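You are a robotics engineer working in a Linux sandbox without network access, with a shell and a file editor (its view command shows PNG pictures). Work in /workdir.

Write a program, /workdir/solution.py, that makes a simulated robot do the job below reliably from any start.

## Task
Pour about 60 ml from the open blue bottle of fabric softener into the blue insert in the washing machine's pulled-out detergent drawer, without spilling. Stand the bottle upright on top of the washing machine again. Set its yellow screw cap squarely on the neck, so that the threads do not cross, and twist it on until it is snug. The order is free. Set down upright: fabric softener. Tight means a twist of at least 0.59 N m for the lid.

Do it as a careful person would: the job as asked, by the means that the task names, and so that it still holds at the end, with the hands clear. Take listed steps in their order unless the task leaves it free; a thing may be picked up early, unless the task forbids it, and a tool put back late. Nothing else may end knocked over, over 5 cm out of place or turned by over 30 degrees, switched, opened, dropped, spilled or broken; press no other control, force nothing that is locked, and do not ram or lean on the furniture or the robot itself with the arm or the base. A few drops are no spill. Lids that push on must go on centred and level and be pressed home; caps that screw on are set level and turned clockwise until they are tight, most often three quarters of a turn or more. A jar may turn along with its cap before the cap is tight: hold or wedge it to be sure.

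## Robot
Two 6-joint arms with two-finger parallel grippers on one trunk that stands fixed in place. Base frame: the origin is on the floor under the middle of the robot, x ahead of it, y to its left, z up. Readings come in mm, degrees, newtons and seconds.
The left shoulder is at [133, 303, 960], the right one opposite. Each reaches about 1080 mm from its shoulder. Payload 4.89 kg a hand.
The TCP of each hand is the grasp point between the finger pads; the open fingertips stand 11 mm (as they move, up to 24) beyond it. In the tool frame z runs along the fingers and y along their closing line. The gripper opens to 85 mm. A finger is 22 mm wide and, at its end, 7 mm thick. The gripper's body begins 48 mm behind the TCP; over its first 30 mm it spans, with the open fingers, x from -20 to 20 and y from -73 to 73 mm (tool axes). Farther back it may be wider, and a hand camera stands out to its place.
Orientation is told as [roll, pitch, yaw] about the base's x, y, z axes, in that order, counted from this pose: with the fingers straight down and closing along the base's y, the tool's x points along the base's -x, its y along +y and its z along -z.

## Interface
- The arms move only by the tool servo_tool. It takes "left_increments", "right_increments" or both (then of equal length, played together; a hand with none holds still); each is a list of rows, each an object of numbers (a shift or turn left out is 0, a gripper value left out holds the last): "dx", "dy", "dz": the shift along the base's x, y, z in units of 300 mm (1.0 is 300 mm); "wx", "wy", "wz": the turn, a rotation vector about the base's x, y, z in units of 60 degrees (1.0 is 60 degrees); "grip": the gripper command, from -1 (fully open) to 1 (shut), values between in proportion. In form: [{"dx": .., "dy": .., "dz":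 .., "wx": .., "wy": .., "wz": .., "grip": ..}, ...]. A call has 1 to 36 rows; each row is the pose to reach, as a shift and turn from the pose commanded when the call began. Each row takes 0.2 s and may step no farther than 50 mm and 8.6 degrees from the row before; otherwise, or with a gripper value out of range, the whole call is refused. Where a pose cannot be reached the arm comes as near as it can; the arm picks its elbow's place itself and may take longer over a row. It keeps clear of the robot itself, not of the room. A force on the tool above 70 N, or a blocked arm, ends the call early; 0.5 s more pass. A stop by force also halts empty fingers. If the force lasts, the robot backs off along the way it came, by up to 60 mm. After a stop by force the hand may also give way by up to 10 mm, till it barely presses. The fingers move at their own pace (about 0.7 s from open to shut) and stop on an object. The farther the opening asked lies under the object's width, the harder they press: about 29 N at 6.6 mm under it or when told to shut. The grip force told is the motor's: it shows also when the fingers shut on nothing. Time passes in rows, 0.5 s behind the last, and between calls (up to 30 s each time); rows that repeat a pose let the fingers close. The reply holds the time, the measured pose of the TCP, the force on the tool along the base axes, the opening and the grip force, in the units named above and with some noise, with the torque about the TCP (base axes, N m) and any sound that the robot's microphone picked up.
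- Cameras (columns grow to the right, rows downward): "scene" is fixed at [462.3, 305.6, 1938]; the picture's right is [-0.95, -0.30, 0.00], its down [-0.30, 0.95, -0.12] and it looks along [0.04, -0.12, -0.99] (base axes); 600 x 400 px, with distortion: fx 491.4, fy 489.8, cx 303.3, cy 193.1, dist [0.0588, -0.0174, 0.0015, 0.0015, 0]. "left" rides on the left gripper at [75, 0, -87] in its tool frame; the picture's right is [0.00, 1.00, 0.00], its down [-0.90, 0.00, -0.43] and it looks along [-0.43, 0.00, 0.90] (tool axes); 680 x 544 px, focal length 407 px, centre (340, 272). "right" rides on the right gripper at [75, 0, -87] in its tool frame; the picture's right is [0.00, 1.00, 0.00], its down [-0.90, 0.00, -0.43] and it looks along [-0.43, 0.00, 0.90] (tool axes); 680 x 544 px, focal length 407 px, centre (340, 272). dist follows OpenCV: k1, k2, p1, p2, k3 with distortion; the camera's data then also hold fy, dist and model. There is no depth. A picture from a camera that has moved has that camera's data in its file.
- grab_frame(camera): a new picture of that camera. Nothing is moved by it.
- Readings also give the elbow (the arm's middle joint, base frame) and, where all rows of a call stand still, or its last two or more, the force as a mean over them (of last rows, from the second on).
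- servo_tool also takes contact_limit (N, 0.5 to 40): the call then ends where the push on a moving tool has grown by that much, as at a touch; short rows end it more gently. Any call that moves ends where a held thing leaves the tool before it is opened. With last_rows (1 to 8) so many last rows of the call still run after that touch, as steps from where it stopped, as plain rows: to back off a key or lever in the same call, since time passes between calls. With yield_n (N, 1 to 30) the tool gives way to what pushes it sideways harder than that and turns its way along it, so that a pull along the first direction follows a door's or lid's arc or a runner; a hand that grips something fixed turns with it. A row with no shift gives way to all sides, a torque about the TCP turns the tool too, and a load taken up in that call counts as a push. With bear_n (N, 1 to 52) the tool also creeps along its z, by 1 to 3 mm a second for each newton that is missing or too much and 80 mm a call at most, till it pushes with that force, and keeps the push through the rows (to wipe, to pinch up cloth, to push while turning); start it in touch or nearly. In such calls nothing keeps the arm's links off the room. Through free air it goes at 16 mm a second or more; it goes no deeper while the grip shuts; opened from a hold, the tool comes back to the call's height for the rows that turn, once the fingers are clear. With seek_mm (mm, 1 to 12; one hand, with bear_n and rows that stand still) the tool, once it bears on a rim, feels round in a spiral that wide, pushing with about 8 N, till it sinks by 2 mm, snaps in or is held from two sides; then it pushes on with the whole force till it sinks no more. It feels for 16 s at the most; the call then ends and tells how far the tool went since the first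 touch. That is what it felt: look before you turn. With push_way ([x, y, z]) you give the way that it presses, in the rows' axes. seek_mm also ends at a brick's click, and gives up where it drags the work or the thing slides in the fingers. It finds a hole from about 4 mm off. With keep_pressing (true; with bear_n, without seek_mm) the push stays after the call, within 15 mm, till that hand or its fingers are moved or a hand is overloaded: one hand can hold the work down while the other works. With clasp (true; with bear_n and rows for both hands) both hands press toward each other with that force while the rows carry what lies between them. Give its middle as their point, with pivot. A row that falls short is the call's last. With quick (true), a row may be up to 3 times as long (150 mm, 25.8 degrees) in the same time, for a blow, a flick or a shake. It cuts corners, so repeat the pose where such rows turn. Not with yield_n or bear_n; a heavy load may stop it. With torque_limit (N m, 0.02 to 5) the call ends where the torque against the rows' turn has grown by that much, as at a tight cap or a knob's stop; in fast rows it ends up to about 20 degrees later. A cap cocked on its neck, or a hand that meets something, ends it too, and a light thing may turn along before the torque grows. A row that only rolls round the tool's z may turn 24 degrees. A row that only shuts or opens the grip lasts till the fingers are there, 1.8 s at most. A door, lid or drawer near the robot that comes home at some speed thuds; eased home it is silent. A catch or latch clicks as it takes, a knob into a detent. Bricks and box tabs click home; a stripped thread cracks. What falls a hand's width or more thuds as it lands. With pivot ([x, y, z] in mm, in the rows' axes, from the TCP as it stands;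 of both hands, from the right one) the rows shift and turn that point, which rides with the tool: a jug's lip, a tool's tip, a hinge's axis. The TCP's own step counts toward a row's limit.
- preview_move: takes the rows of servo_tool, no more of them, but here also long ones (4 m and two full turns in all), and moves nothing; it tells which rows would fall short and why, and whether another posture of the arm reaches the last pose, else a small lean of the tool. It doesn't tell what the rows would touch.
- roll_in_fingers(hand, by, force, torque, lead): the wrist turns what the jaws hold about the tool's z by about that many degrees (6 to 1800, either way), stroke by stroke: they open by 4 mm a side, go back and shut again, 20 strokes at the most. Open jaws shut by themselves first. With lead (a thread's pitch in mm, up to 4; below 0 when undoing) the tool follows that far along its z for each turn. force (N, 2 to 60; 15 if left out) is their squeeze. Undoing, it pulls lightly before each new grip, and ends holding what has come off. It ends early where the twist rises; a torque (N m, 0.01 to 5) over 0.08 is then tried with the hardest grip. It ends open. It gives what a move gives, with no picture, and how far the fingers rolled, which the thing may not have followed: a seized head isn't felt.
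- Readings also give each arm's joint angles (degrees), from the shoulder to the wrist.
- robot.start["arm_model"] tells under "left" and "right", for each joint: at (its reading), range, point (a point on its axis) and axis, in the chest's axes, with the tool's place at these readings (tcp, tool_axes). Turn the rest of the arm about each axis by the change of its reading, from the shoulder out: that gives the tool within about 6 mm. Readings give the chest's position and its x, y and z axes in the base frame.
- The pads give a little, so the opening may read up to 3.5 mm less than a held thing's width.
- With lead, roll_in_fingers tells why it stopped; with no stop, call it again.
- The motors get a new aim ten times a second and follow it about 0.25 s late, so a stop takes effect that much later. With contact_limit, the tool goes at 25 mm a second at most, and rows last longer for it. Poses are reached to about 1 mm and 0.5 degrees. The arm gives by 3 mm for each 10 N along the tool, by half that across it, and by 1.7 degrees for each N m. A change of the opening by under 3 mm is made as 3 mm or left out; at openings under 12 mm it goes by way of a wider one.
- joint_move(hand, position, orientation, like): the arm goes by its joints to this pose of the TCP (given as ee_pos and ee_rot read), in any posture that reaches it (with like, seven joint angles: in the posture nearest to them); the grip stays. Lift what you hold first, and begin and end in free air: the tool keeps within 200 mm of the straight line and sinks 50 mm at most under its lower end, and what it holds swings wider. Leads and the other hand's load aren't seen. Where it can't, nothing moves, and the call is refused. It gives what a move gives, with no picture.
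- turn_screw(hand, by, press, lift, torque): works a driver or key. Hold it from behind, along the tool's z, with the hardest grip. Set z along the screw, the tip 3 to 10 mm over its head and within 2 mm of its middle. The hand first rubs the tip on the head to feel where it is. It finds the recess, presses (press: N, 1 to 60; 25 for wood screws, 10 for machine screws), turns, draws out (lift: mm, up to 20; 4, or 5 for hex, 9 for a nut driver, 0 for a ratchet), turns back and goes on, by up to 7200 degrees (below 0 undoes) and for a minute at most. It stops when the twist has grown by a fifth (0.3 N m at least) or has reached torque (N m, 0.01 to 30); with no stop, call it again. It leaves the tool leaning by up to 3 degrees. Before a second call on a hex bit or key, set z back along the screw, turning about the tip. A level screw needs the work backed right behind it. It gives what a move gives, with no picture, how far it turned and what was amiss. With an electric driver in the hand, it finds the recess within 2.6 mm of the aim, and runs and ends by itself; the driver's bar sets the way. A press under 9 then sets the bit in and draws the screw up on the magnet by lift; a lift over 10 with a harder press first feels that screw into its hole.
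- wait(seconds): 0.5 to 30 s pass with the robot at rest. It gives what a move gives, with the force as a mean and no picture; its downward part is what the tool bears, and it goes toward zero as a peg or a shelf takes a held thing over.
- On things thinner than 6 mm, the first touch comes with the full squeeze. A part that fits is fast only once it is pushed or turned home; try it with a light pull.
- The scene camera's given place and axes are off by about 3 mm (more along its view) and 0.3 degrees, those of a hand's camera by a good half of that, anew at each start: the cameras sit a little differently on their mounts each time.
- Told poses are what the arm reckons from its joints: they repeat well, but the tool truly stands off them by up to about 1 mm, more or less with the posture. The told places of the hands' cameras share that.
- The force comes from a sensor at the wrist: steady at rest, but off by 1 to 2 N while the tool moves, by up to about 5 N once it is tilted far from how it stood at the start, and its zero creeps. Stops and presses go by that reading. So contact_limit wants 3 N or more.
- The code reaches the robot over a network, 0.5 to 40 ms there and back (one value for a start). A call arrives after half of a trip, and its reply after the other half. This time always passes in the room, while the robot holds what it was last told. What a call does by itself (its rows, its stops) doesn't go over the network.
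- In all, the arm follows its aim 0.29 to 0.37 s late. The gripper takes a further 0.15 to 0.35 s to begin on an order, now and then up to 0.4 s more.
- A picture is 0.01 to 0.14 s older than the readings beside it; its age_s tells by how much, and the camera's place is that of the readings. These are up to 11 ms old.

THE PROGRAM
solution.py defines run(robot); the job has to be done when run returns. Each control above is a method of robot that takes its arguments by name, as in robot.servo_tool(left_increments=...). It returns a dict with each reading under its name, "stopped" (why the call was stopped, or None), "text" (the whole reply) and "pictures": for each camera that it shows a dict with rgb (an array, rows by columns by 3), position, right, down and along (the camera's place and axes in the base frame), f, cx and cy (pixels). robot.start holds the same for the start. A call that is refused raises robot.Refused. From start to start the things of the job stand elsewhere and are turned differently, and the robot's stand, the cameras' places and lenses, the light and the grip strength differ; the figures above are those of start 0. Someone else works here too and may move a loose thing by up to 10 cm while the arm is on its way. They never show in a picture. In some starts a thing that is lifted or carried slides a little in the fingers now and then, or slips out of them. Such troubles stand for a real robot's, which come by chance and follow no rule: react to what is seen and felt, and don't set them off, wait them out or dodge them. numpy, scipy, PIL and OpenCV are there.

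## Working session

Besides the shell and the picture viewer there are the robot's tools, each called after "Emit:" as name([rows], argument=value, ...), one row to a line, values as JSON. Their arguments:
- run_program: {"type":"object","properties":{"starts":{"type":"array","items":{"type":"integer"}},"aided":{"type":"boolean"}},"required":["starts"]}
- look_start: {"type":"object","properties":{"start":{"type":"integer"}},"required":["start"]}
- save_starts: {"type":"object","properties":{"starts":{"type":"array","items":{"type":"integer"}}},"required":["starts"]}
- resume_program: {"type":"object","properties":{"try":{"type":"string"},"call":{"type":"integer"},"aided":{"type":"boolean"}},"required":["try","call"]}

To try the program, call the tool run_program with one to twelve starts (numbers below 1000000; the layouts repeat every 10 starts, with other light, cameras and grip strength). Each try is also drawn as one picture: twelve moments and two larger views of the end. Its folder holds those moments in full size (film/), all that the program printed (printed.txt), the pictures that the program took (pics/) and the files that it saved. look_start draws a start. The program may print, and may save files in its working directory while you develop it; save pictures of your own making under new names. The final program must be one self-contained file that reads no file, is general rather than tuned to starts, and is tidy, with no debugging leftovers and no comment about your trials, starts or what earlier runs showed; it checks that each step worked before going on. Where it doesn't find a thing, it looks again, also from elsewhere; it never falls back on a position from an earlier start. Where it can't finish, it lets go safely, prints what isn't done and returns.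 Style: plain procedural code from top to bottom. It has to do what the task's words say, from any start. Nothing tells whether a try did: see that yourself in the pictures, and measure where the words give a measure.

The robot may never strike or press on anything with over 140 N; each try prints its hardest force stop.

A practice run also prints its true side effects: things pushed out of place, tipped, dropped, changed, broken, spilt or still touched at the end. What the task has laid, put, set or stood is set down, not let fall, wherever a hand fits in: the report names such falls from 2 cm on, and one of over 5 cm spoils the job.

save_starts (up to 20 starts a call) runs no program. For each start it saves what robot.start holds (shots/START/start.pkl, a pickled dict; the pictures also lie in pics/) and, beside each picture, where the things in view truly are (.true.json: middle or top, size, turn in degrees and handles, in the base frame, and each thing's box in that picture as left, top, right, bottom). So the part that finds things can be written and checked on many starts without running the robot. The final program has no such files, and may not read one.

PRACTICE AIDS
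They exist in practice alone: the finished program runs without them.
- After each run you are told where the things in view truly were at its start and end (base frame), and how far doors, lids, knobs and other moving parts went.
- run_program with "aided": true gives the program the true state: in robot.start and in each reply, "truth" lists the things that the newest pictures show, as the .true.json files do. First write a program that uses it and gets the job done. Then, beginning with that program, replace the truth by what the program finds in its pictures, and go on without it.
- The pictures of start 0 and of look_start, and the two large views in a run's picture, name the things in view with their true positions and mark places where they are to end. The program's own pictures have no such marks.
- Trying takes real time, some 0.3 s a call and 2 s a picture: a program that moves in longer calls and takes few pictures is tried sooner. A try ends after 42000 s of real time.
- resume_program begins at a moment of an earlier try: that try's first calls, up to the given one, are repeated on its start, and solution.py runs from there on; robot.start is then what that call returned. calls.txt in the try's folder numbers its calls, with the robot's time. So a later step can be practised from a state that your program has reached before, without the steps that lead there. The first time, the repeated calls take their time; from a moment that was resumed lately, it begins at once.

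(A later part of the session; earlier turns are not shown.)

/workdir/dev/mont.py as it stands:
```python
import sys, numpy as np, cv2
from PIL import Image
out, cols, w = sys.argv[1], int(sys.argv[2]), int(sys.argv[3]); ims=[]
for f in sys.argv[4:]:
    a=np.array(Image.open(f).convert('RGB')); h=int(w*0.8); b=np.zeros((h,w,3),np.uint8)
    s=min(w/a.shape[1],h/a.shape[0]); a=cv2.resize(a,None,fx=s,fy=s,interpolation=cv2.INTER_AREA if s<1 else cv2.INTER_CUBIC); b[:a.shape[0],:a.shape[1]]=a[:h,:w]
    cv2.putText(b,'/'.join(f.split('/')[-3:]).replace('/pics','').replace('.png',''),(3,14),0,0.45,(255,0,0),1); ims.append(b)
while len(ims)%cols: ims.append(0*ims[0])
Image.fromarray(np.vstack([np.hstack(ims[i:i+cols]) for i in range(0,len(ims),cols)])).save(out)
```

Emit:
run_program(starts=[0,7,2], aided=true)

```text
start 0: the program ran to its end; ended at 214 s after 81 calls; force stops 0; side effects: none; picture: runs/011_start0/film.png
truly, at the start (base frame, mm): fabric softener middle [456.0, 386.0, 981.0], turned -44.0 degrees; detergent insert middle [467.0, 19.0, 766.0], turned -173.0 degrees; washing machine top top [640.0, 310.0, 850.0], turned -90.0 degrees; gall soap bottle cap middle [727.0, 410.0, 1019.0], turned -90.0 degrees
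truly, at the end (base frame, mm): fabric softener middle [485.0, 210.0, 981.0], turned -125.0 degrees; detergent insert middle [467.0, 19.0, 766.0], turned -173.0 degrees; washing machine top top [640.0, 310.0, 850.0], turned -90.0 degrees; lid middle [485.0, 210.0, 1099.0], turned -162.0 degrees; washing machine detergent drawer middle [454.0, -33.0, 763.0], slid to 170.0 (shut 0.0, open 170.0); washing machine programme dial middle [633.0, 68.0, 779.0], turned to 0.0 degrees (shut 0.0, open 300.0); gall soap bottle cap middle [727.0, 410.0, 1019.0], turned -90.0 degrees
truly, parts that move: washing machine detergent drawer slides from 0 (shut) to 170 (open) mm: 170 at the start, 170 to 170 on the way, 170 at the end; washing machine programme dial turns from 0 (shut) to 300 (open) degrees: 0 at the start, 0 to 0 on the way, 0 at the end; washing machine start key slides from 0 (shut) to 2 (open) mm: -0 at the start, -0 to -0 on the way, -0 at the end; washing machine power key slides from 0 (shut) to 2 (open) mm: -0 at the start, -0 to -0 on the way, -0 at the end; washing machine door turns from 0 (shut) to 125 (open) degrees: 0 at the start, 0 to 0 on the way, 0 at the end; tumble dryer programme dial turns from 0 (shut) to 210 (open) degrees: 0 at the start, 0 to 0 on the way, 0 at the end
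5.1 341.  850. ] yaw 61> share 0.88 fab[435.0, 340.0, 981.0]/-120.0/0 lid[800.0, 220.0, 868.0]/-90.0/0
  39.6 has_stayed ['left', 'bottle'] -> True <[435.2 340.8 850. ] yaw 62> share 0.88 fab[435.0, 340.0, 981.0]/-120.0/0 lid[800.0, 220.0, 868.0]/-90.0/0
  44.0 set_grip ['right'] -> 61.100 28.1
  44.0 take_bottle  -> None 
  48.1 set_grip ['right'] -> 84.800 
  53.2 set_grip ['right'] -> 61.100 27.9
  53.2 weigh  -> 3.830 
  73.1 aim_at_insert  -> None <[464.2  19.8 741. ] yaw 7> share 0.88
  73.1 check_hold  -> None share 0.81 lip error [-0.2  0.   1.8]fab[581.0, -48.0, 920.0]/-121.0/60 lid[800.0, 220.0, 868.0]/-90.0/0
  91.1   servo right {'contact_limit': 4} p [476.8, 193.7, 960.7] F [0.3, 2.8, -5.4] gap 61.1 | stopped in row 18 (right hand): the force on the tool changed by as much as was asked; the commanded pose now 
  92.8 set_grip ['right'] -> 84.800 
  95.9 set_grip ['right'] -> 61.100 28.2
  95.9 stand_bottle  -> None 
 100.1 set_grip ['right'] -> 85.100 
 105.2 set_grip ['right'] -> 61.100 28.3
 105.2 weigh  -> 3.890 
 109.6 set_grip ['right'] -> 85.100 
 114.7 set_grip ['right'] -> 61.100 28.7
 114.7 weigh  -> 3.550 
 117.8 find_rim  -> [ 483.3  204.3 1113. ] fab[482.0, 203.0, 982.0]/-122.0/0 lid[800.0, 220.0, 868.0]/-90.0/0
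 121.3 has_stayed ['left', 'cap'] -> True <[799.9 221.6 850. ] yaw 7> share 0.97 fab[482.0, 203.0, 982.0]/-122.0/0 lid[800.0, 220.0, 868.0]/-90.0/0
 123.1 has_stayed ['left', 'cap'] -> True <[799.9 221.2 850. ] yaw 6> share 1.00 fab[482.0, 203.0, 982.0]/-122.0/0 lid[800.0, 220.0, 868.0]/-90.0/0
 128.4 set_grip ['left'] -> 49.600 28.6
 130.7 take_cap  -> None 
 135.6 cap_in_hand  -> <[ 480.8  206.6 1147.2] yaw -9> share 0.91 fab[482.0, 203.0, 982.0]/-122.0/0 lid[484.0, 204.0, 1162.0]/-105.0/0
 139.5   servo left {'bear_n': 8} p [485.4, 202.4, 1140.6] F [-0.26, 0.56, 7.17] gap 49.6 | 
 151.3   servo left {'bear_n': 8, 'seek_mm': 5} p [480.8, 202.9, 1114.4] F [0.26, -0.56, 6.6] gap 49.6 | the left tool went since the first touch: [-4.2, 0.7, -26.3] / stopped in row 3 (left hand): it sank and bears again, or is held from two sides; the commanded pose is now th
 151.3 seat_cap  -> None 
{'stopped': 'the twist at the wrist rose to the torque asked for', 'time_s': 195.6, 'fingers rolled': 403.0, 'strokes': 5, 'pictures': {}}
 197.7 set_grip ['left'] -> 49.300 28.9
 205.5 tighten_cap  -> None ([0.24, -0.34, 0.68], [0.26, -0.26, -0.82], [480.8, 202.2, 1114.8])
 207.8 set_grip ['left'] -> 85.100 
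 211.4 set_grip ['right'] -> 85.100

start 7: the program ran to its end; ended at 237 s after 88 calls; force stops 0; side effects: none; picture: runs/011_start7/film.png
truly, at the start (base frame, mm): fabric softener middle [744.0, 77.0, 981.0], turned -115.0 degrees; detergent insert middle [329.0, -100.0, 766.0], turned -148.0 degrees; washing machine top top [672.0, -21.0, 850.0], turned -135.0 degrees
truly, at the end (base frame, mm): fabric softener middle [590.0, -92.0, 981.0], turned -40.0 degrees; detergent insert middle [329.0, -100.0, 766.0], turned -148.0 degrees; washing machine top top [672.0, -21.0, 850.0], turned -135.0 degrees; lid middle [590.0, -92.0, 1099.0], turned 171.0 degrees; washing machine programme dial middle [496.0, -187.0, 779.0], turned to 0.0 degrees (shut 0.0, open 300.0); washing machine detergent drawer middle [297.0, -132.0, 763.0], slid to 170.0 (shut 0.0, open 170.0); gall soap bottle cap middle [871.0, -79.0, 1019.0], turned -135.0 degrees; gall soap bottle middle [871.0, -79.0, 938.0], turned -135.0 degrees
truly, parts that move: washing machine programme dial turns from 0 (shut) to 300 (open) degrees: 0 at the start, 0 to 0 on the way, 0 at the end; washing machine detergent drawer slides from 0 (shut) to 170 (open) mm: 170 at the start, 170 to 170 on the way, 170 at the end; washing machine start key slides from 0 (shut) to 2 (open) mm: -0 at the start, -0 to -0 on the way, -0 at the end; washing machine power key slides from 0 (shut) to 2 (open) mm: -0 at the start, -0 to -0 on the way, -0 at the end; tumble dryer programme dial turns from 0 (shut) to 210 (open) degrees: 0 at the start, 0 to 0 on the way, 0 at the end; washing machine door turns from 0 (shut) to 125 (open) degrees: 0 at the start, 0 to 0 on the way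, 0 at the end
['left'] -> 60.800 42.0
  54.2 weigh  -> 4.990 
  74.8 aim_at_insert  -> None <[ 330.3 -100.3  741. ] yaw 31> share 0.75
  74.8 check_hold  -> None share 0.69 lip error [-0.3  0.  12. ]fab[241.0, -182.0, 924.0]/-40.0/60
  92.4   servo left {'contact_limit': 4} p [580.3, -80.6, 950.2] F [1.3, -2.2, -2.1] gap 58.1 | stopped in row 18 (left hand): the force on the tool changed by as much as was asked; the commanded pose now l
  93.8 set_grip ['left'] -> 85.000 
  96.9 set_grip ['left'] -> 60.800 42.2
  96.9 stand_bottle  -> None 
 101.7 set_grip ['left'] -> 85.000 
 106.7 set_grip ['left'] -> 61.200 42.2
 106.7 weigh  -> 5.010 
 111.5 set_grip ['left'] -> 85.000 
 116.4 set_grip ['left'] -> 60.800 42.4
 116.4 weigh  -> 4.680 
 120.2 find_rim  -> [ 591.2  -89.7 1113. ] fab[589.0, -91.0, 982.0]/-41.0/1 lid[721.0, -198.0, 868.0]/-135.0/0
 122.8 has_stayed ['right', 'cap'] -> True <[ 723.7 -195.2  850. ] yaw -9> share 0.75 fab[589.0, -91.0, 982.0]/-41.0/1 lid[721.0, -198.0, 868.0]/-135.0/0
 124.5 has_stayed ['right', 'cap'] -> True <[ 724.4 -194.8  850. ] yaw -1> share 0.75 fab[589.0, -91.0, 982.0]/-41.0/0 lid[721.0, -198.0, 868.0]/-135.0/0
 129.3 set_grip ['right'] -> 49.100 40.3
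 131.5 take_cap  -> None 
 136.2 cap_in_hand  -> <[ 584.3  -89.7 1149.6] yaw -1> share 1.00 fab[589.0, -91.0, 982.0]/-41.0/0 lid[587.0, -91.0, 1162.0]/-138.0/0
 140.0   servo right {'bear_n': 8} p [598.2, -88.6, 1140.4] F [-0.08, -0.05, 6.74] gap 48.8 | 
 156.8   servo right {'bear_n': 8, 'seek_mm': 5} p [596.5, -93.4, 1141.0] F [-0.79, 1.48, 7.82] gap 48.8 | the right tool went since the first touch: [-1.5, -5.1, 0.6]
 157.6 cap_in_hand  -> <[ 591.9  -91.8 1130.9] yaw -1> share 1.00 fab[589.0, -91.0, 982.0]/-41.0/1 lid[595.0, -93.0, 1143.0]/-138.0/1
 160.8   servo right {'bear_n': 8} p [597.2, -89.2, 1140.4] F [0.83, 0.84, 6.84] gap 48.8 | 
 176.4   servo right {'bear_n': 8, 'seek_mm': 5} p [594.0, -91.2, 1112.7] F [-1.95, 1.18, 6.57] gap 48.8 | the right tool went since the first touch: [-2.9, -2.1, -27.8] / stopped in row 3 (right hand): it sank and bears again, or is held from two sides; the commanded pose is now t
 176.4 seat_cap  -> None 
{'stopped': 'the twist at the wrist rose to the torque asked for', 'time_s': 218.8, 'fingers rolled': 393.0, 'strokes': 5, 'pictures': {}}
 220.9 set_grip ['right'] -> 49.900 42.4
 229.6 tighten_cap  -> None ([0.16, 0.03, -0.72], [-0.12, 0.03, 0.69], [589.0, -90.5, 1112.4])
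 231.1 set_grip ['right'] -> 85.000 
 234.7 set_grip ['left'] -> 85.000

start 2: the program crashed; ended at 199 s after 81 calls; force stops 0; side effects: fabric softener is still touched; fabric softener/cap is still touched; picture: runs/011_start2/film.png
truly, at the start (base frame, mm): fabric softener middle [497.0, 192.0, 981.0], turned -97.0 degrees; detergent insert middle [455.0, 15.0, 766.0], turned 40.0 degrees; washing machine top top [640.0, 310.0, 850.0], turned -90.0 degrees
truly, at the end (base frame, mm): fabric softener middle [485.0, 197.0, 982.0], turned -150.0 degrees; detergent insert middle [455.0, 15.0, 766.0], turned 40.0 degrees; washing machine top top [640.0, 310.0, 850.0], turned -90.0 degrees; lid middle [491.0, 193.0, 1146.0], turned -89.0 degrees; washing machine programme dial middle [633.0, 68.0, 779.0], turned to 0.0 degrees (shut 0.0, open 300.0); washing machine detergent drawer middle [454.0, -33.0, 763.0], slid to 170.0 (shut 0.0, open 170.0); gall soap bottle middle [790.0, 309.0, 938.0], turned -90.0 degrees; gall soap bottle cap middle [790.0, 309.0, 1019.0], turned -90.0 degrees
truly, parts that move: washing machine detergent drawer slides from 0 (shut) to 170 (open) mm: 170 at the start, 170 to 170 on the way, 170 at the end; washing machine programme dial turns from 0 (shut) to 300 (open) degrees: 0 at the start, 0 to 0 on the way, 0 at the end; washing machine start key slides from 0 (shut) to 2 (open) mm: -0 at the start, -0 to -0 on the way, -0 at the end; washing machine power key slides from 0 (shut) to 2 (open) mm: -0 at the start, -0 to -0 on the way, -0 at the end; tumble dryer programme dial turns from 0 (shut) to 210 (open) degrees: 0 at the start, 0 to 0 on the way, 0 at the end; washing machine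 door turns from 0 (shut) to 125 (open) degrees: 0 at the start, 0 to 0 on the way, 0 at the end
t': 4} p [818.3, 203.1, 877.6] F [-0.8, 0.9, 1.3] gap 49.3 | stopped in row 9 (left hand): the force on the tool changed by as much as was asked; the commanded pose now li
 113.6 set_grip ['left'] -> 85.300 
 115.9 move_over_top ['left', 'cap'] -> None 
 120.0 has_stayed ['left', 'cap'] -> True <[817.9 206.9 850. ] yaw -13> share 0.78 fab[484.0, 197.0, 982.0]/-151.0/2 lid[821.0, 207.0, 868.0]/-88.0/0
 121.8 has_stayed ['left', 'cap'] -> True <[817.5 206.9 850. ] yaw 11> share 0.94 fab[484.0, 197.0, 982.0]/-151.0/2 lid[821.0, 207.0, 868.0]/-88.0/0
 126.9 set_grip ['left'] -> 49.300 43.4
 129.2 take_cap  -> None 
 134.3 cap_in_hand  -> <[ 483.6  194.4 1145.5] yaw 11> share 0.88 fab[484.0, 197.0, 982.0]/-151.0/2 lid[489.0, 194.0, 1161.0]/-89.0/0
 138.2   servo left {'bear_n': 8} p [489.5, 193.2, 1142.6] F [-0.35, 0.25, 7.12] gap 49.3 | 
 155.1   servo left {'bear_n': 8, 'seek_mm': 5} p [494.5, 191.0, 1142.6] F [-0.09, -0.02, 8.04] gap 49.3 | the left tool went since the first touch: [5.1, -2.5, 0.0]
 156.2 cap_in_hand  -> <[ 485.8  192.4 1130.6] yaw 11> share 0.91 fab[485.0, 197.0, 982.0]/-150.0/2 lid[492.0, 192.0, 1146.0]/-89.0/0
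 159.5   servo left {'bear_n': 8} p [489.7, 193.7, 1142.3] F [-0.38, 0.77, 7.04] gap 49.3 | 
 176.4   servo left {'bear_n': 8, 'seek_mm': 5} p [489.8, 188.4, 1141.8] F [0.32, -0.03, 8.03] gap 49.3 | the left tool went since the first touch: [0.1, -5.4, -0.4]
 177.5 cap_in_hand  -> <[ 485.7  193.2 1130.8] yaw 11> share 1.00 fab[485.0, 197.0, 982.0]/-150.0/2 lid[492.0, 193.0, 1147.0]/-89.0/0
 180.8   servo left {'bear_n': 8} p [489.5, 194.3, 1142.0] F [-0.23, 0.66, 7.27] gap 49.3 | 
 197.7   servo left {'bear_n': 8, 'seek_mm': 5} p [487.3, 189.2, 1141.7] F [0.19, 0.28, 8.13] gap 49.3 | the left tool went since the first touch: [-2.2, -5.1, -0.2]
 198.8 seat_cap FAILED Trouble('the cap does not go over the neck')
Traceback (most recent call last):
  File "solution.py", line 1076, in run
    close_bottle(w)
    ~~~~~~~~~~~~^^^
  File "solution.py", line 1060, in close_bottle
    seat_cap(w, rim)
    ~~~~~~~~^^^^^^^^
  File "solution.py", line 1101, in g
    r = f(*a, **k)
  File "solution.py", line 1036, in seat_cap
    raise Trouble('the cap does not go over the neck')
<run_path>.Trouble: the cap does not go over the neck
```

```bash
cd /workdir && for s in 0 7 2; do echo "== $s"; cut -c1-260 runs/011_start$s/printed.txt | head -60; ls runs/011_start$s/pics; done
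```

```text
== 0
   0.0 survey  -> None {'insert': '<[466.1  20.6 741. ] yaw 6>', 'bottle': '<[456.8 383.5 850. ] yaw -43>', 'cap': '<[798.4 216.3 850. ] yaw 13>', 'soap': '<[728.2 411.5 850. ] yaw -15>'}
   0.0 choose_pour  -> right yaw 60 side 1 wrist -1 aim [466.1  19.6] lip 868 
   6.4 has_stayed ['left', 'bottle'] -> True <[455.3 387.6 850. ] yaw -44> share 0.81 fab[456.0, 386.0, 981.0]/-44.0/0
   8.4 has_stayed ['left', 'bottle'] -> True <[456.1 388.  850. ] yaw -44> share 0.84 fab[456.0, 386.0, 981.0]/-44.0/0
  13.9 set_grip ['left'] -> 42.900 28.4
  22.8   servo left {'contact_limit': 4} p [437.9, 341.0, 1104.0] F [-0.2, 0.1, -2.3] gap 42.9 | stopped in row 8 (left hand): the force on the tool changed by as much as was asked; the commanded pose now li
  24.3 set_grip ['left'] -> 84.800 
  26.6 move_over_top ['left', 'bottle'] -> None 
  30.5 has_stayed ['left', 'bottle'] -> True <[435.1 341.  850. ] yaw 61> share 0.88 fab[435.0, 340.0, 981.0]/-120.0/0
  34.8 flip_wrist ['right'] -> None 
  37.7 has_stayed ['left', 'bottle'] -> True <[435.1 341.  850. ] yaw 61> share 0.88 fab[435.0, 340.0, 981.0]/-120.0/0 lid[800.0, 220.0, 868.0]/-90.0/0
  39.6 has_stayed ['left', 'bottle'] -> True <[435.2 340.8 850. ] yaw 62> share 0.88 fab[435.0, 340.0, 981.0]/-120.0/0 lid[800.0, 220.0, 868.0]/-90.0/0
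  44.0 set_grip ['right'] -> 61.100 28.1
  44.0 take_bottle  -> None 
  48.1 set_grip ['right'] -> 84.800 
  53.2 set_grip ['right'] -> 61.100 27.9
  53.2 weigh  -> 3.830 
  73.1 aim_at_insert  -> None <[464.2  19.8 741. ] yaw 7> share 0.88
  73.1 check_hold  -> None share 0.81 lip error [-0.2  0.   1.8]fab[581.0, -48.0, 920.0]/-121.0/60 lid[800.0, 220.0, 868.0]/-90.0/0
  91.1   servo right {'contact_limit': 4} p [476.8, 193.7, 960.7] F [0.3, 2.8, -5.4] gap 61.1 | stopped in row 18 (right hand): the force on the tool changed by as much as was asked; the commanded pose now 
  92.8 set_grip ['right'] -> 84.800 
  95.9 set_grip ['right'] -> 61.100 28.2
  95.9 stand_bottle  -> None 
 100.1 set_grip ['right'] -> 85.100 
 105.2 set_grip ['right'] -> 61.100 28.3
 105.2 weigh  -> 3.890 
 109.6 set_grip ['right'] -> 85.100 
 114.7 set_grip ['right'] -> 61.100 28.7
 114.7 weigh  -> 3.550 
 117.8 find_rim  -> [ 483.3  204.3 1113. ] fab[482.0, 203.0, 982.0]/-122.0/0 lid[800.0, 220.0, 868.0]/-90.0/0
 121.3 has_stayed ['left', 'cap'] -> True <[799.9 221.6 850. ] yaw 7> share 0.97 fab[482.0, 203.0, 982.0]/-122.0/0 lid[800.0, 220.0, 868.0]/-90.0/0
 123.1 has_stayed ['left', 'cap'] -> True <[799.9 221.2 850. ] yaw 6> share 1.00 fab[482.0, 203.0, 982.0]/-122.0/0 lid[800.0, 220.0, 868.0]/-90.0/0
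 128.4 set_grip ['left'] -> 49.600 28.6
 130.7 take_cap  -> None 
 135.6 cap_in_hand  -> <[ 480.8  206.6 1147.2] yaw -9> share 0.91 fab[482.0, 203.0, 982.0]/-122.0/0 lid[484.0, 204.0, 1162.0]/-105.0/0
 139.5   servo left {'bear_n': 8} p [485.4, 202.4, 1140.6] F [-0.26, 0.56, 7.17] gap 49.6 | 
 151.3   servo left {'bear_n': 8, 'seek_mm': 5} p [480.8, 202.9, 1114.4] F [0.26, -0.56, 6.6] gap 49.6 | the left tool went since the first touch: [-4.2, 0.7, -26.3] / stopped in row 3 (left hand): it sank and bears again, or is held from two sides; the comman
 151.3 seat_cap  -> None 
{'stopped': 'the twist at the wrist rose to the torque asked for', 'time_s': 195.6, 'fingers rolled': 403.0, 'strokes': 5, 'pictures': {}}
 197.7 set_grip ['left'] -> 49.300 28.9
 205.5 tighten_cap  -> None ([0.24, -0.34, 0.68], [0.26, -0.26, -0.82], [480.8, 202.2, 1114.8])
 207.8 set_grip ['left'] -> 85.100 
 211.4 set_grip ['right'] -> 85.100 
000_left.json
000_left.png
000_right.json
000_right.png
000_scene.json
000_scene.png
003_left.json
003_left.png
005_left.json
005_left.png
016_left.json
016_left.png
020_left.json
020_left.png
022_left.json
022_left.png
041_left.json
041_left.png
042_left.json
042_left.png
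043_scene.json
043_scene.png
073_left.json
073_left.png
075_left.json
075_left.png
077_left.json
077_left.png
084_left.json
084_left.png
== 7
   0.0 survey  -> None {'insert': '<[329.2 -95.8 741. ] yaw 30>', 'bottle': '<[739.9  83.7 850. ] yaw 65>', 'cap': '<[ 715.4 -188.8  850. ] yaw -34>', 'soap': '<[879.7 -76.3 850. ] yaw 32>'}
   0.0 choose_pour  -> left yaw -45 side 1 wrist -1 aim [329.2 -95.8] lip 868 
   8.6 has_stayed ['right', 'bottle'] -> True <[747.9  80.  850. ] yaw 69> share 0.84 fab[744.0, 77.0, 981.0]/-115.0/0 lid[721.0, -198.0, 868.0]/-135.0/0
  10.6 has_stayed ['right', 'bottle'] -> True <[749.7  81.6 850. ] yaw 71> share 0.59 fab[744.0, 77.0, 981.0]/-115.0/0 lid[721.0, -198.0, 868.0]/-135.0/0
  15.6 set_grip ['right'] -> 42.100 41.5
  22.6   servo right {'contact_limit': 4} p [638.5, -36.6, 1115.6] F [0.5, 0.2, -3.3] gap 42.5 | stopped in row 3 (right hand): the force on the tool changed by as much as was asked; the commanded pose now l
  24.1 set_grip ['right'] -> 84.600 
  26.3 move_over_top ['right', 'bottle'] -> None 
  30.6 has_stayed ['right', 'bottle'] -> False <[639.6  14.9 850. ] yaw 131> share 0.75 fab[637.0, 11.0, 981.0]/-49.0/0 lid[721.0, -198.0, 868.0]/-135.0/0
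  32.1 has_stayed ['right', 'bottle'] -> True <[638.8  14.2 850. ] yaw 129> share 0.81 fab[637.0, 11.0, 981.0]/-49.0/0 lid[721.0, -198.0, 868.0]/-135.0/0
  35.5 flip_wrist ['left'] -> None 
  38.4 has_stayed ['right', 'bottle'] -> True <[638.8  14.2 850. ] yaw 129> share 0.81 fab[637.0, 11.0, 981.0]/-49.0/0 lid[721.0, -198.0, 868.0]/-135.0/0
  40.3 has_stayed ['right', 'bottle'] -> True <[638.9  14.3 850. ] yaw -51> share 0.72 fab[637.0, 11.0, 981.0]/-49.0/0 lid[721.0, -198.0, 868.0]/-135.0/0
  44.7 set_grip ['left'] -> 60.800 41.5
  44.7 take_bottle  -> None 
  49.2 set_grip ['left'] -> 85.000 
  54.2 set_grip ['left'] -> 60.800 42.0
  54.2 weigh  -> 4.990 
  74.8 aim_at_insert  -> None <[ 330.3 -100.3  741. ] yaw 31> share 0.75
  74.8 check_hold  -> None share 0.69 lip error [-0.3  0.  12. ]fab[241.0, -182.0, 924.0]/-40.0/60
  92.4   servo left {'contact_limit': 4} p [580.3, -80.6, 950.2] F [1.3, -2.2, -2.1] gap 58.1 | stopped in row 18 (left hand): the force on the tool changed by as much as was asked; the commanded pose now l
  93.8 set_grip ['left'] -> 85.000 
  96.9 set_grip ['left'] -> 60.800 42.2
  96.9 stand_bottle  -> None 
 101.7 set_grip ['left'] -> 85.000 
 106.7 set_grip ['left'] -> 61.200 42.2
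 106.7 weigh  -> 5.010 
 111.5 set_grip ['left'] -> 85.000 
 116.4 set_grip ['left'] -> 60.800 42.4
 116.4 weigh  -> 4.680 
 120.2 find_rim  -> [ 591.2  -89.7 1113. ] fab[589.0, -91.0, 982.0]/-41.0/1 lid[721.0, -198.0, 868.0]/-135.0/0
 122.8 has_stayed ['right', 'cap'] -> True <[ 723.7 -195.2  850. ] yaw -9> share 0.75 fab[589.0, -91.0, 982.0]/-41.0/1 lid[721.0, -198.0, 868.0]/-135.0/0
 124.5 has_stayed ['right', 'cap'] -> True <[ 724.4 -194.8  850. ] yaw -1> share 0.75 fab[589.0, -91.0, 982.0]/-41.0/0 lid[721.0, -198.0, 868.0]/-135.0/0
 129.3 set_grip ['right'] -> 49.100 40.3
 131.5 take_cap  -> None 
 136.2 cap_in_hand  -> <[ 584.3  -89.7 1149.6] yaw -1> share 1.00 fab[589.0, -91.0, 982.0]/-41.0/0 lid[587.0, -91.0, 1162.0]/-138.0/0
 140.0   servo right {'bear_n': 8} p [598.2, -88.6, 1140.4] F [-0.08, -0.05, 6.74] gap 48.8 | 
 156.8   servo right {'bear_n': 8, 'seek_mm': 5} p [596.5, -93.4, 1141.0] F [-0.79, 1.48, 7.82] gap 48.8 | the right tool went since the first touch: [-1.5, -5.1, 0.6]
 157.6 cap_in_hand  -> <[ 591.9  -91.8 1130.9] yaw -1> share 1.00 fab[589.0, -91.0, 982.0]/-41.0/1 lid[595.0, -93.0, 1143.0]/-138.0/1
 160.8   servo right {'bear_n': 8} p [597.2, -89.2, 1140.4] F [0.83, 0.84, 6.84] gap 48.8 | 
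 176.4   servo right {'bear_n': 8, 'seek_mm': 5} p [594.0, -91.2, 1112.7] F [-1.95, 1.18, 6.57] gap 48.8 | the right tool went since the first touch: [-2.9, -2.1, -27.8] / stopped in row 3 (right hand): it sank and bears again, or is held from two sides; the c
 176.4 seat_cap  -> None 
{'stopped': 'the twist at the wrist rose to the torque asked for', 'time_s': 218.8, 'fingers rolled': 393.0, 'strokes': 5, 'pictures': {}}
 220.9 set_grip ['right'] -> 49.900 42.4
 229.6 tighten_cap  -> None ([0.16, 0.03, -0.72], [-0.12, 0.03, 0.69], [589.0, -90.5, 1112.4])
 231.1 set_grip ['right'] -> 85.000 
 234.7 set_grip ['left'] -> 85.000 
000_left.json
000_left.png
000_right.json
000_right.png
000_scene.json
000_scene.png
003_right.json
003_right.png
005_right.json
005_right.png
016_right.json
016_right.png
018_right.json
018_right.png
022_right.json
022_right.png
024_right.json
024_right.png
043_right.json
043_right.png
044_right.json
044_right.png
073_right.json
073_right.png
075_right.json
075_right.png
077_right.json
077_right.png
084_right.json
084_right.png
091_right.json
091_right.png
== 2
   0.0 survey  -> None {'insert': '<[454.8  13.6 741. ] yaw 41>', 'bottle': '<[497.9 187.9 850. ] yaw 82>', 'cap': '<[800.7 215.6 850. ] yaw -1>', 'soap': '<[787.5 308.  850. ] yaw 0>'}
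   0.0 choose_pour  -> right yaw 30 side 1 wrist -1 aim [454.8  13.6] lip 876 
  12.1 has_stayed ['left', 'bottle'] -> True <[495.  191.1 850. ] yaw 82> share 0.81 fab[497.0, 192.0, 981.0]/-97.0/0
  15.3 flip_wrist ['right'] -> None 
  18.2 has_stayed ['left', 'bottle'] -> True <[495.  191.1 850. ] yaw 82> share 0.81 fab[497.0, 192.0, 981.0]/-97.0/0 lid[800.0, 220.0, 868.0]/-90.0/0
  20.1 has_stayed ['left', 'bottle'] -> True <[495. 191. 850.] yaw 82> share 0.81 fab[497.0, 192.0, 981.0]/-97.0/0 lid[800.0, 220.0, 868.0]/-90.0/0
  24.6 set_grip ['right'] -> 61.200 42.5
  24.6 take_bottle  -> None 
  29.1 set_grip ['right'] -> 85.300 
  34.1 set_grip ['right'] -> 61.200 42.1
  34.1 weigh  -> 4.210 
  52.3 aim_at_insert  -> None <[450.2  13.9 741. ] yaw 39> share 0.84
  52.3 check_hold  -> None share 0.69 lip error [ 1.8  0.3 -1. ]fab[522.0, -100.0, 919.0]/-149.0/60 lid[800.0, 220.0, 868.0]/-90.0/0
  71.9   servo right {'contact_limit': 4} p [472.4, 189.8, 960.4] F [-2.1, 2.7, -1.5] gap 61.2 | stopped in row 20 (right hand): the force on the tool changed by as much as was asked; the commanded pose now 
  73.4 set_grip ['right'] -> 85.300 
  76.7 set_grip ['right'] -> 61.200 42.5
  76.7 stand_bottle  -> None 
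  80.9 set_grip ['right'] -> 85.300 
  86.0 set_grip ['right'] -> 61.200 42.2
  86.0 weigh  -> 3.980 
  90.3 set_grip ['right'] -> 85.300 
  95.5 set_grip ['right'] -> 61.200 41.8
  95.5 weigh  -> 3.390 
  97.3 find_rim  -> [ 486.5  194.  1113. ] fab[485.0, 198.0, 982.0]/-151.0/2 lid[800.0, 220.0, 868.0]/-90.0/0
 101.5 has_stayed ['left', 'cap'] -> True <[798.  215.8 850. ] yaw -3> share 1.00 fab[485.0, 197.0, 982.0]/-151.0/2 lid[800.0, 220.0, 868.0]/-90.0/0
 103.3 has_stayed ['left', 'cap'] -> True <[798.2 215.6 850. ] yaw -5> share 1.00 fab[485.0, 197.0, 982.0]/-151.0/2 lid[800.0, 220.0, 868.0]/-90.0/0
 108.6 set_grip ['left'] -> 49.300 43.0
 112.1   servo left {'contact_limit': 4} p [818.3, 203.1, 877.6] F [-0.8, 0.9, 1.3] gap 49.3 | stopped in row 9 (left hand): the force on the tool changed by as much as was asked; the commanded pose now li
 113.6 set_grip ['left'] -> 85.300 
 115.9 move_over_top ['left', 'cap'] -> None 
 120.0 has_stayed ['left', 'cap'] -> True <[817.9 206.9 850. ] yaw -13> share 0.78 fab[484.0, 197.0, 982.0]/-151.0/2 lid[821.0, 207.0, 868.0]/-88.0/0
 121.8 has_stayed ['left', 'cap'] -> True <[817.5 206.9 850. ] yaw 11> share 0.94 fab[484.0, 197.0, 982.0]/-151.0/2 lid[821.0, 207.0, 868.0]/-88.0/0
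 126.9 set_grip ['left'] -> 49.300 43.4
 129.2 take_cap  -> None 
 134.3 cap_in_hand  -> <[ 483.6  194.4 1145.5] yaw 11> share 0.88 fab[484.0, 197.0, 982.0]/-151.0/2 lid[489.0, 194.0, 1161.0]/-89.0/0
 138.2   servo left {'bear_n': 8} p [489.5, 193.2, 1142.6] F [-0.35, 0.25, 7.12] gap 49.3 | 
 155.1   servo left {'bear_n': 8, 'seek_mm': 5} p [494.5, 191.0, 1142.6] F [-0.09, -0.02, 8.04] gap 49.3 | the left tool went since the first touch: [5.1, -2.5, 0.0]
 156.2 cap_in_hand  -> <[ 485.8  192.4 1130.6] yaw 11> share 0.91 fab[485.0, 197.0, 982.0]/-150.0/2 lid[492.0, 192.0, 1146.0]/-89.0/0
 159.5   servo left {'bear_n': 8} p [489.7, 193.7, 1142.3] F [-0.38, 0.77, 7.04] gap 49.3 | 
 176.4   servo left {'bear_n': 8, 'seek_mm': 5} p [489.8, 188.4, 1141.8] F [0.32, -0.03, 8.03] gap 49.3 | the left tool went since the first touch: [0.1, -5.4, -0.4]
 177.5 cap_in_hand  -> <[ 485.7  193.2 1130.8] yaw 11> share 1.00 fab[485.0, 197.0, 982.0]/-150.0/2 lid[492.0, 193.0, 1147.0]/-89.0/0
 180.8   servo left {'bear_n': 8} p [489.5, 194.3, 1142.0] F [-0.23, 0.66, 7.27] gap 49.3 | 
 197.7   servo left {'bear_n': 8, 'seek_mm': 5} p [487.3, 189.2, 1141.7] F [0.19, 0.28, 8.13] gap 49.3 | the left tool went since the first touch: [-2.2, -5.1, -0.2]
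 198.8 seat_cap FAILED Trouble('the cap does not go over the neck')
Traceback (most recent call last):
  File "solution.py", line 1076, in run
    close_bottle(w)
    ~~~~~~~~~~~~^^^
  File "solution.py", line 1060, in close_bottle
    seat_cap(w, rim)
    ~~~~~~~~^^^^^^^^
  File "solution.py", line 1101, in g
    r = f(*a, **k)
  File "solution.py", line 1036, in seat_cap
    raise Trouble('the cap does not go over the neck')
<run_path>.Trouble: the cap does not go over the neck
000_left.json
000_left.png
000_right.json
000_right.png
000_scene.json
000_scene.png
003_left.json
003_left.png
007_left.json
007_left.png
009_left.json
009_left.png
026_left.json
026_left.png
027_left.json
027_left.png
028_scene.json
028_scene.png
057_left.json
057_left.png
060_left.json
060_left.png
062_left.json
062_left.png
072_left.json
072_left.png
074_left.json
074_left.png
081_left.json
081_left.png
088_left.json
088_left.png
095_left.json
095_left.png
```

View /workdir/runs/011_start2/film.png

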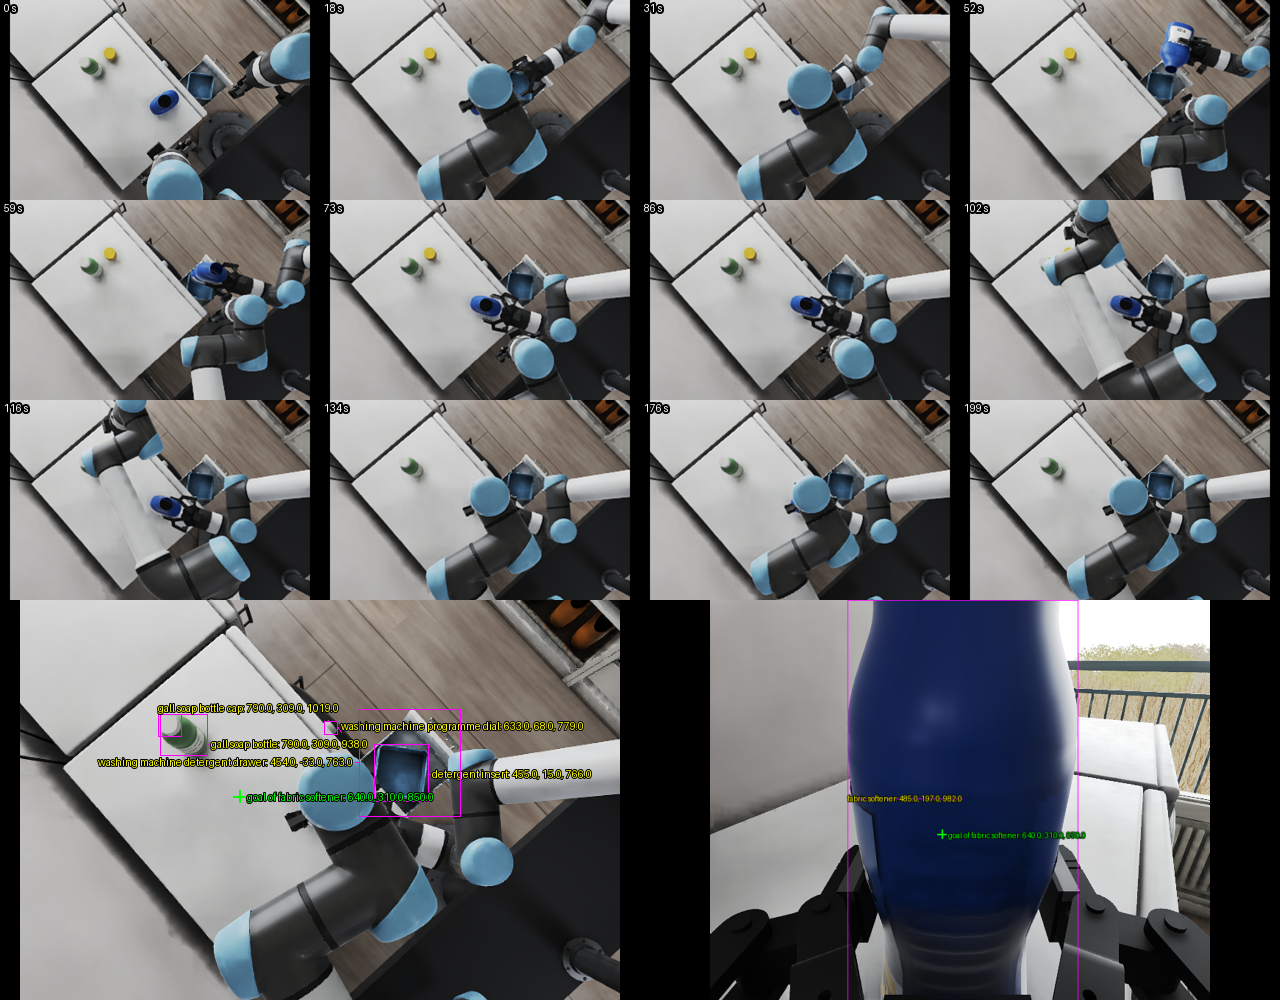

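```bash
cd /workdir && python dev/mont.py /tmp/m.png 3 560 runs/011_start2/pics/057_left.png runs/011_start2/pics/074_left.png runs/011_start2/pics/081_left.png runs/011_start7/pics/073_right.png runs/011_start7/pics/084_right.png runs/011_start7/pics/044_right.png runs/011_start0/pics/042_left.png runs/011_start0/pics/043_scene.png runs/011_start2/pics/027_left.png; ls dev; cat runs/011_start2/pics/081_left.json; cat dev/lib0.py; head -c 1500 runs/011_start2/calls.txt
```

```text
a.png
b.png
crop.py
e1.py
e2.py
e3.py
e4.py
e5.py
e6.py
lib0.py
mock.py
mont.py
ov.py
ov_left.png
ov_right.png
ov_scene.png
sub.py
t1.py
t2.py
t3.py
t4.py
t5.py
t6.py
t7.py
t8.py
t9.py
trace.py
{"position": [414.1, 213.9, 1258.6], "right": [0.2577, 0.9662, -0.001], "down": [0.8725, -0.2322, 0.4301], "along": [0.4153, -0.1116, -0.9028], "f": 407.4, "cx": 340.0, "cy": 272.0, "age_s": 0.054}import numpy as np, cv2, pickle, json
from scipy.spatial.transform import Rotation as Rot
np.set_printoptions(precision=2, suppress=True, linewidth=200)
R0 = np.diag([-1., 1., -1.])
def unit(v):
    v = np.asarray(v, float); return v / np.linalg.norm(v)
def rot(axis, deg):
    return Rot.from_rotvec(unit(axis) * np.radians(deg)).as_matrix()
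def pose_of(r, hand):
    return np.array(r[hand + '_ee_pos'], float), Rot.from_euler('xyz', r[hand + '_ee_rot'], degrees=True).as_matrix() @ R0
def frame(z, xhint):
    z = unit(z); x = np.asarray(xhint, float); x = unit(x - z * (x @ z)); return np.column_stack([x, np.cross(z, x), z])
def rv(R): return Rot.from_matrix(R).as_rotvec()
class Arm:
    def __init__(s, start, hand):
        m = start['arm_model'][hand]; k = [0, 1, 3, 4, 5, 6]
        C = np.array(start['chest axes']).T; c = np.array(start['chest position'])
        s.at = np.array(m['at'])[k]; s.ax = np.array([unit(C @ m['axis'][i]) for i in k]); s.pt = np.array(m['point'])[k] @ C.T + c
        s.rng = np.array(m['range'])[k]; s.tcp = C @ m['tcp'] + c
        s.R = Rot.from_matrix(C @ np.array(m['tool_axes']).T).as_matrix()
    def fk(s, q):
        R = np.eye(3); t = np.zeros(3); P = []; A = []
        for i in range(6):
            P.append(R @ s.pt[i] + t); A.append(R @ s.ax[i])
            Ri = cv2.Rodrigues(s.ax[i] * np.radians(q[i] - s.at[i]))[0]
            t = t + R @ (s.pt[i] - Ri @ s.pt[i]); R = R @ Ri
        return R @ s.tcp + t, R @ s.R, np.array(P), np.array(A)
    def ik(s, p, R, q, n=30):
        q = np.array(q, float)
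        for _ in range(n):
            pp, RR, P, A = s.fk(q)
            e = np.r_[(p - pp) / 300, cv2.Rodrigues(R @ RR.T)[0].ravel()]
            if np.abs(e).max() < 1e-3: return q, True
            J = np.vstack([np.cross(A, pp - P).T / 300, A.T])
            d = J.T @ np.linalg.solve(J @ J.T + 1e-4 * np.eye(6), e)
            d *= min(1, 0.3 / np.abs(d).max())
            q = np.clip(q + np.degrees(d), s.rng[:, 0], s.rng[:, 1])
        return q, False
def q_of(r, hand): return np.array(r[hand + '_joint angles'])[[0, 1, 3, 4, 5, 6]]
def interp(p0, Ra, p1, Rb, step=40., turn=7.):
    w = rv(Rb @ Ra.T); n = int(max(1, np.ceil(np.linalg.norm(p1 - p0) / step), np.ceil(np.degrees(np.linalg.norm(w)) / turn)))
    return [(p0 + (p1 - p0) * k / n, Rot.from_rotvec(w * k / n).as_matrix() @ Ra) for k in range(1, n + 1)]
S = {}
def init(robot):
    S['robot'] = robot; S['r'] = robot.start
    for h in ('left', 'right'): S[h] = pose_of(robot.start, h)
def row(p0, Ra, p, R, grip=None):
    d = (p - p0) / 300; w = np.degrees(rv(R @ Ra.T)) / 60
    o = dict(dx=d[0], dy=d[1], dz=d[2], wx=w[0], wy=w[1], wz=w[2])
    if grip is not None: o['grip'] = grip
    return {k: float(v) for k, v in o.items()}
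def play(hand, poses, grip=None, **kw):
    for i in range(0, len(poses), 36):
        ch = poses[i:i + 36]
        r = S['robot'].servo_tool(**{hand + '_increments': [row(*S[hand], p, R, grip) for p, R in ch]}, **kw)
        S['r'] = r
        if r['stopped']:
            print('STOP', r['text']); S[hand] = pose_of(r, hand); return r
        S[hand] = ch[-1]
        pm, Rm = pose_of(r, hand)
        if np.linalg.norm(pm - ch[-1][0]) > 6 or np.degrees(np.linalg.norm(rv(Rm @ ch[-1][1].T))) > 3:
            print('SHORT', pm, ch[-1][0]); S[hand] = (pm, Rm); return r
    return r
def move(hand, p, R=None, step=40., turn=7., grip=None, **kw):
    R = S[hand][1] if R is None else R
    return play(hand, interp(*S[hand], np.array(p, float), R, step, turn), grip, **kw)
def gripto(hand, g):
    return play(hand, [S[hand]], g)
def truth(r, name):
    for t in r.get('truth', []):
        if t['name'] == name: return t
def project(cam, P):
    d = np.asarray(P, float) - cam['position']
    z = d @ cam['along']; x = d @ cam['right'] / z; y = d @ cam['down'] / z
    if 'dist' in cam:
        k1, k2, p1, p2, k3 = cam['dist']; r2 = x * x + y * y; g = 1 + k1 * r2 + k2 * r2 ** 2 + k3 * r2 ** 3
        x, y = x * g + 2 * p1 * x * y + p2 * (r2 + 2 * x * x), y * g + p1 * (r2 + 2 * y * y) + 2 * p2 * x * y
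    return np.stack([cam['cx'] + cam['f'] * x, cam['cy'] + cam.get('fy', cam['f']) * y], -1)
def rays(cam, uv):
    uv = np.asarray(uv, float).reshape(-1, 2)
    K = np.array([[cam['f'], 0, cam['cx']], [0, cam.get('fy', cam['f']), cam['cy']], [0, 0, 1]])
    n = cv2.undistortPoints(uv[:, None], K, np.array(cam.get('dist', np.zeros(5)), float))[:, 0]
    return n[:, :1] * cam['right'] + n[:, 1:] * cam['down'] + cam['along']
def on_plane(cam, uv, z):
    d = rays(cam, uv); return cam['position'] + d * ((z - cam['position'][2]) / d[:, 2:])
def look_pose(campos, target, up=(0, 0, 1)):
    a = unit(np.array(target, float) - campos); up = np.array(up, float); d = -unit(up - a * (up @ a)); r = np.cross(d, a)
    Ct = np.column_stack([[0, 1, 0], unit([-0.903, 0, -0.43]), unit([-0.43, 0, 0.903])])
    R = np.column_stack([r, d, a]) @ Ct.T
    return np.array(campos, float) - R @ [75, 0, -87], R
import warnings; warnings.simplefilter('ignore')
def eul(R): return Rot.from_matrix(R @ R0).as_euler('xyz', degrees=True).tolist()
def azdir(az, pitch=0): a, p = np.radians([az, pitch]); return np.array([np.cos(a) * np.cos(p), np.sin(a) * np.cos(p), -np.sin(p)])
def jmove(hand, p, R, like):
    r = S['robot'].joint_move(hand=hand, position=[float(v) for v in p], orientation=eul(R), like=like); S['r'] = r
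    S[hand] = (np.array(p, float), R); return r
def brief(tag, r, h):
    print(tag, 't', r['time_s'], 'p', r[h + '_ee_pos'], 'F', r[h + '_contact_force'], 'mF', r.get(h + '_mean force'), 'T', r[h + '_torque'], 'gap', r[h + '_finger_gap'], r[h + '_grasp_force'], 'q', np.round(q_of(r, h)), r['stopped'], [l for l in r['text'].split('\n') if not l.startswith(('left', 'right', 'time', 'chest'))])
def load_cam(path):
    from PIL import Image
    c = json.load(open(path.replace('.png', '.json')))
    for k in ('position', 'right', 'down', 'along'): c[k] = np.array(c[k])
    c['rgb'] = np.array(Image.open(path).convert('RGB')); return c
1 12.1 s servo_tool
2 12.1 s grab_frame
3 15.3 s joint_move
4 18.2 s servo_tool
5 18.2 s grab_frame
6 20.1 s servo_tool
7 20.1 s grab_frame
8 22.5 s servo_tool
9 24.6 s servo_tool
10 25.6 s servo_tool
11 27.6 s wait
12 29.1 s servo_tool
13 31.1 s wait
14 31.9 s servo_tool
15 34.1 s servo_tool
16 35.6 s servo_tool
17 43.6 s servo_tool
18 46.8 s servo_tool
19 52.3 s servo_tool
20 52.3 s grab_frame
21 52.4 s grab_frame
22 52.4 s grab_frame
23 53.4 s servo_tool
24 58.9 s servo_tool
25 61.6 s servo_tool
26 63.7 s servo_tool
27 67.4 s servo_tool
28 71.9 s servo_tool
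29 73.4 s servo_tool
30 74.5 s servo_tool
31 76.7 s servo_tool
32 77.6 s servo_tool
33 79.6 s wait
34 80.9 s servo_tool
35 82.9 s wait
36 83.8 s servo_tool
37 86.0 s servo_tool
38 86.8 s servo_tool
39 88.9 s wait
40 90.3 s servo_tool
41 92.4 s wait
42 93.2 s servo_tool
43 95.5 s servo_tool
44 97.3 s servo_tool
45 97.4 s grab_frame
46 101.5 s servo_tool
47 101.5 s grab_frame
48 103.3 s servo_tool
49 103.3 s grab_frame
50 106.2 s servo_tool
51 108.6 s servo_tool
52 109.9 s servo_tool
53 112.1 s servo_tool
54 113.6 s servo_tool
55 115.9 s servo_tool
56 120.0 s servo_tool
57 120.0 s grab_frame
58 121.8 s servo_tool
59 121.8 s grab_frame
60 124.7 s servo_tool
61 126.9 s servo_tool
62 129.2 s servo_tool
63 134.3 s servo_tool
64 134.3 s grab_frame
65 136.0 s servo_tool
66 136.9 s servo_tool
67 138.2 s servo_tool
68 155.1 s servo_tool
69 156.2 s servo_tool
70 156.2 s grab_frame
71 157.3 s servo_tool
72 158.2 s servo_tool
73 159
```

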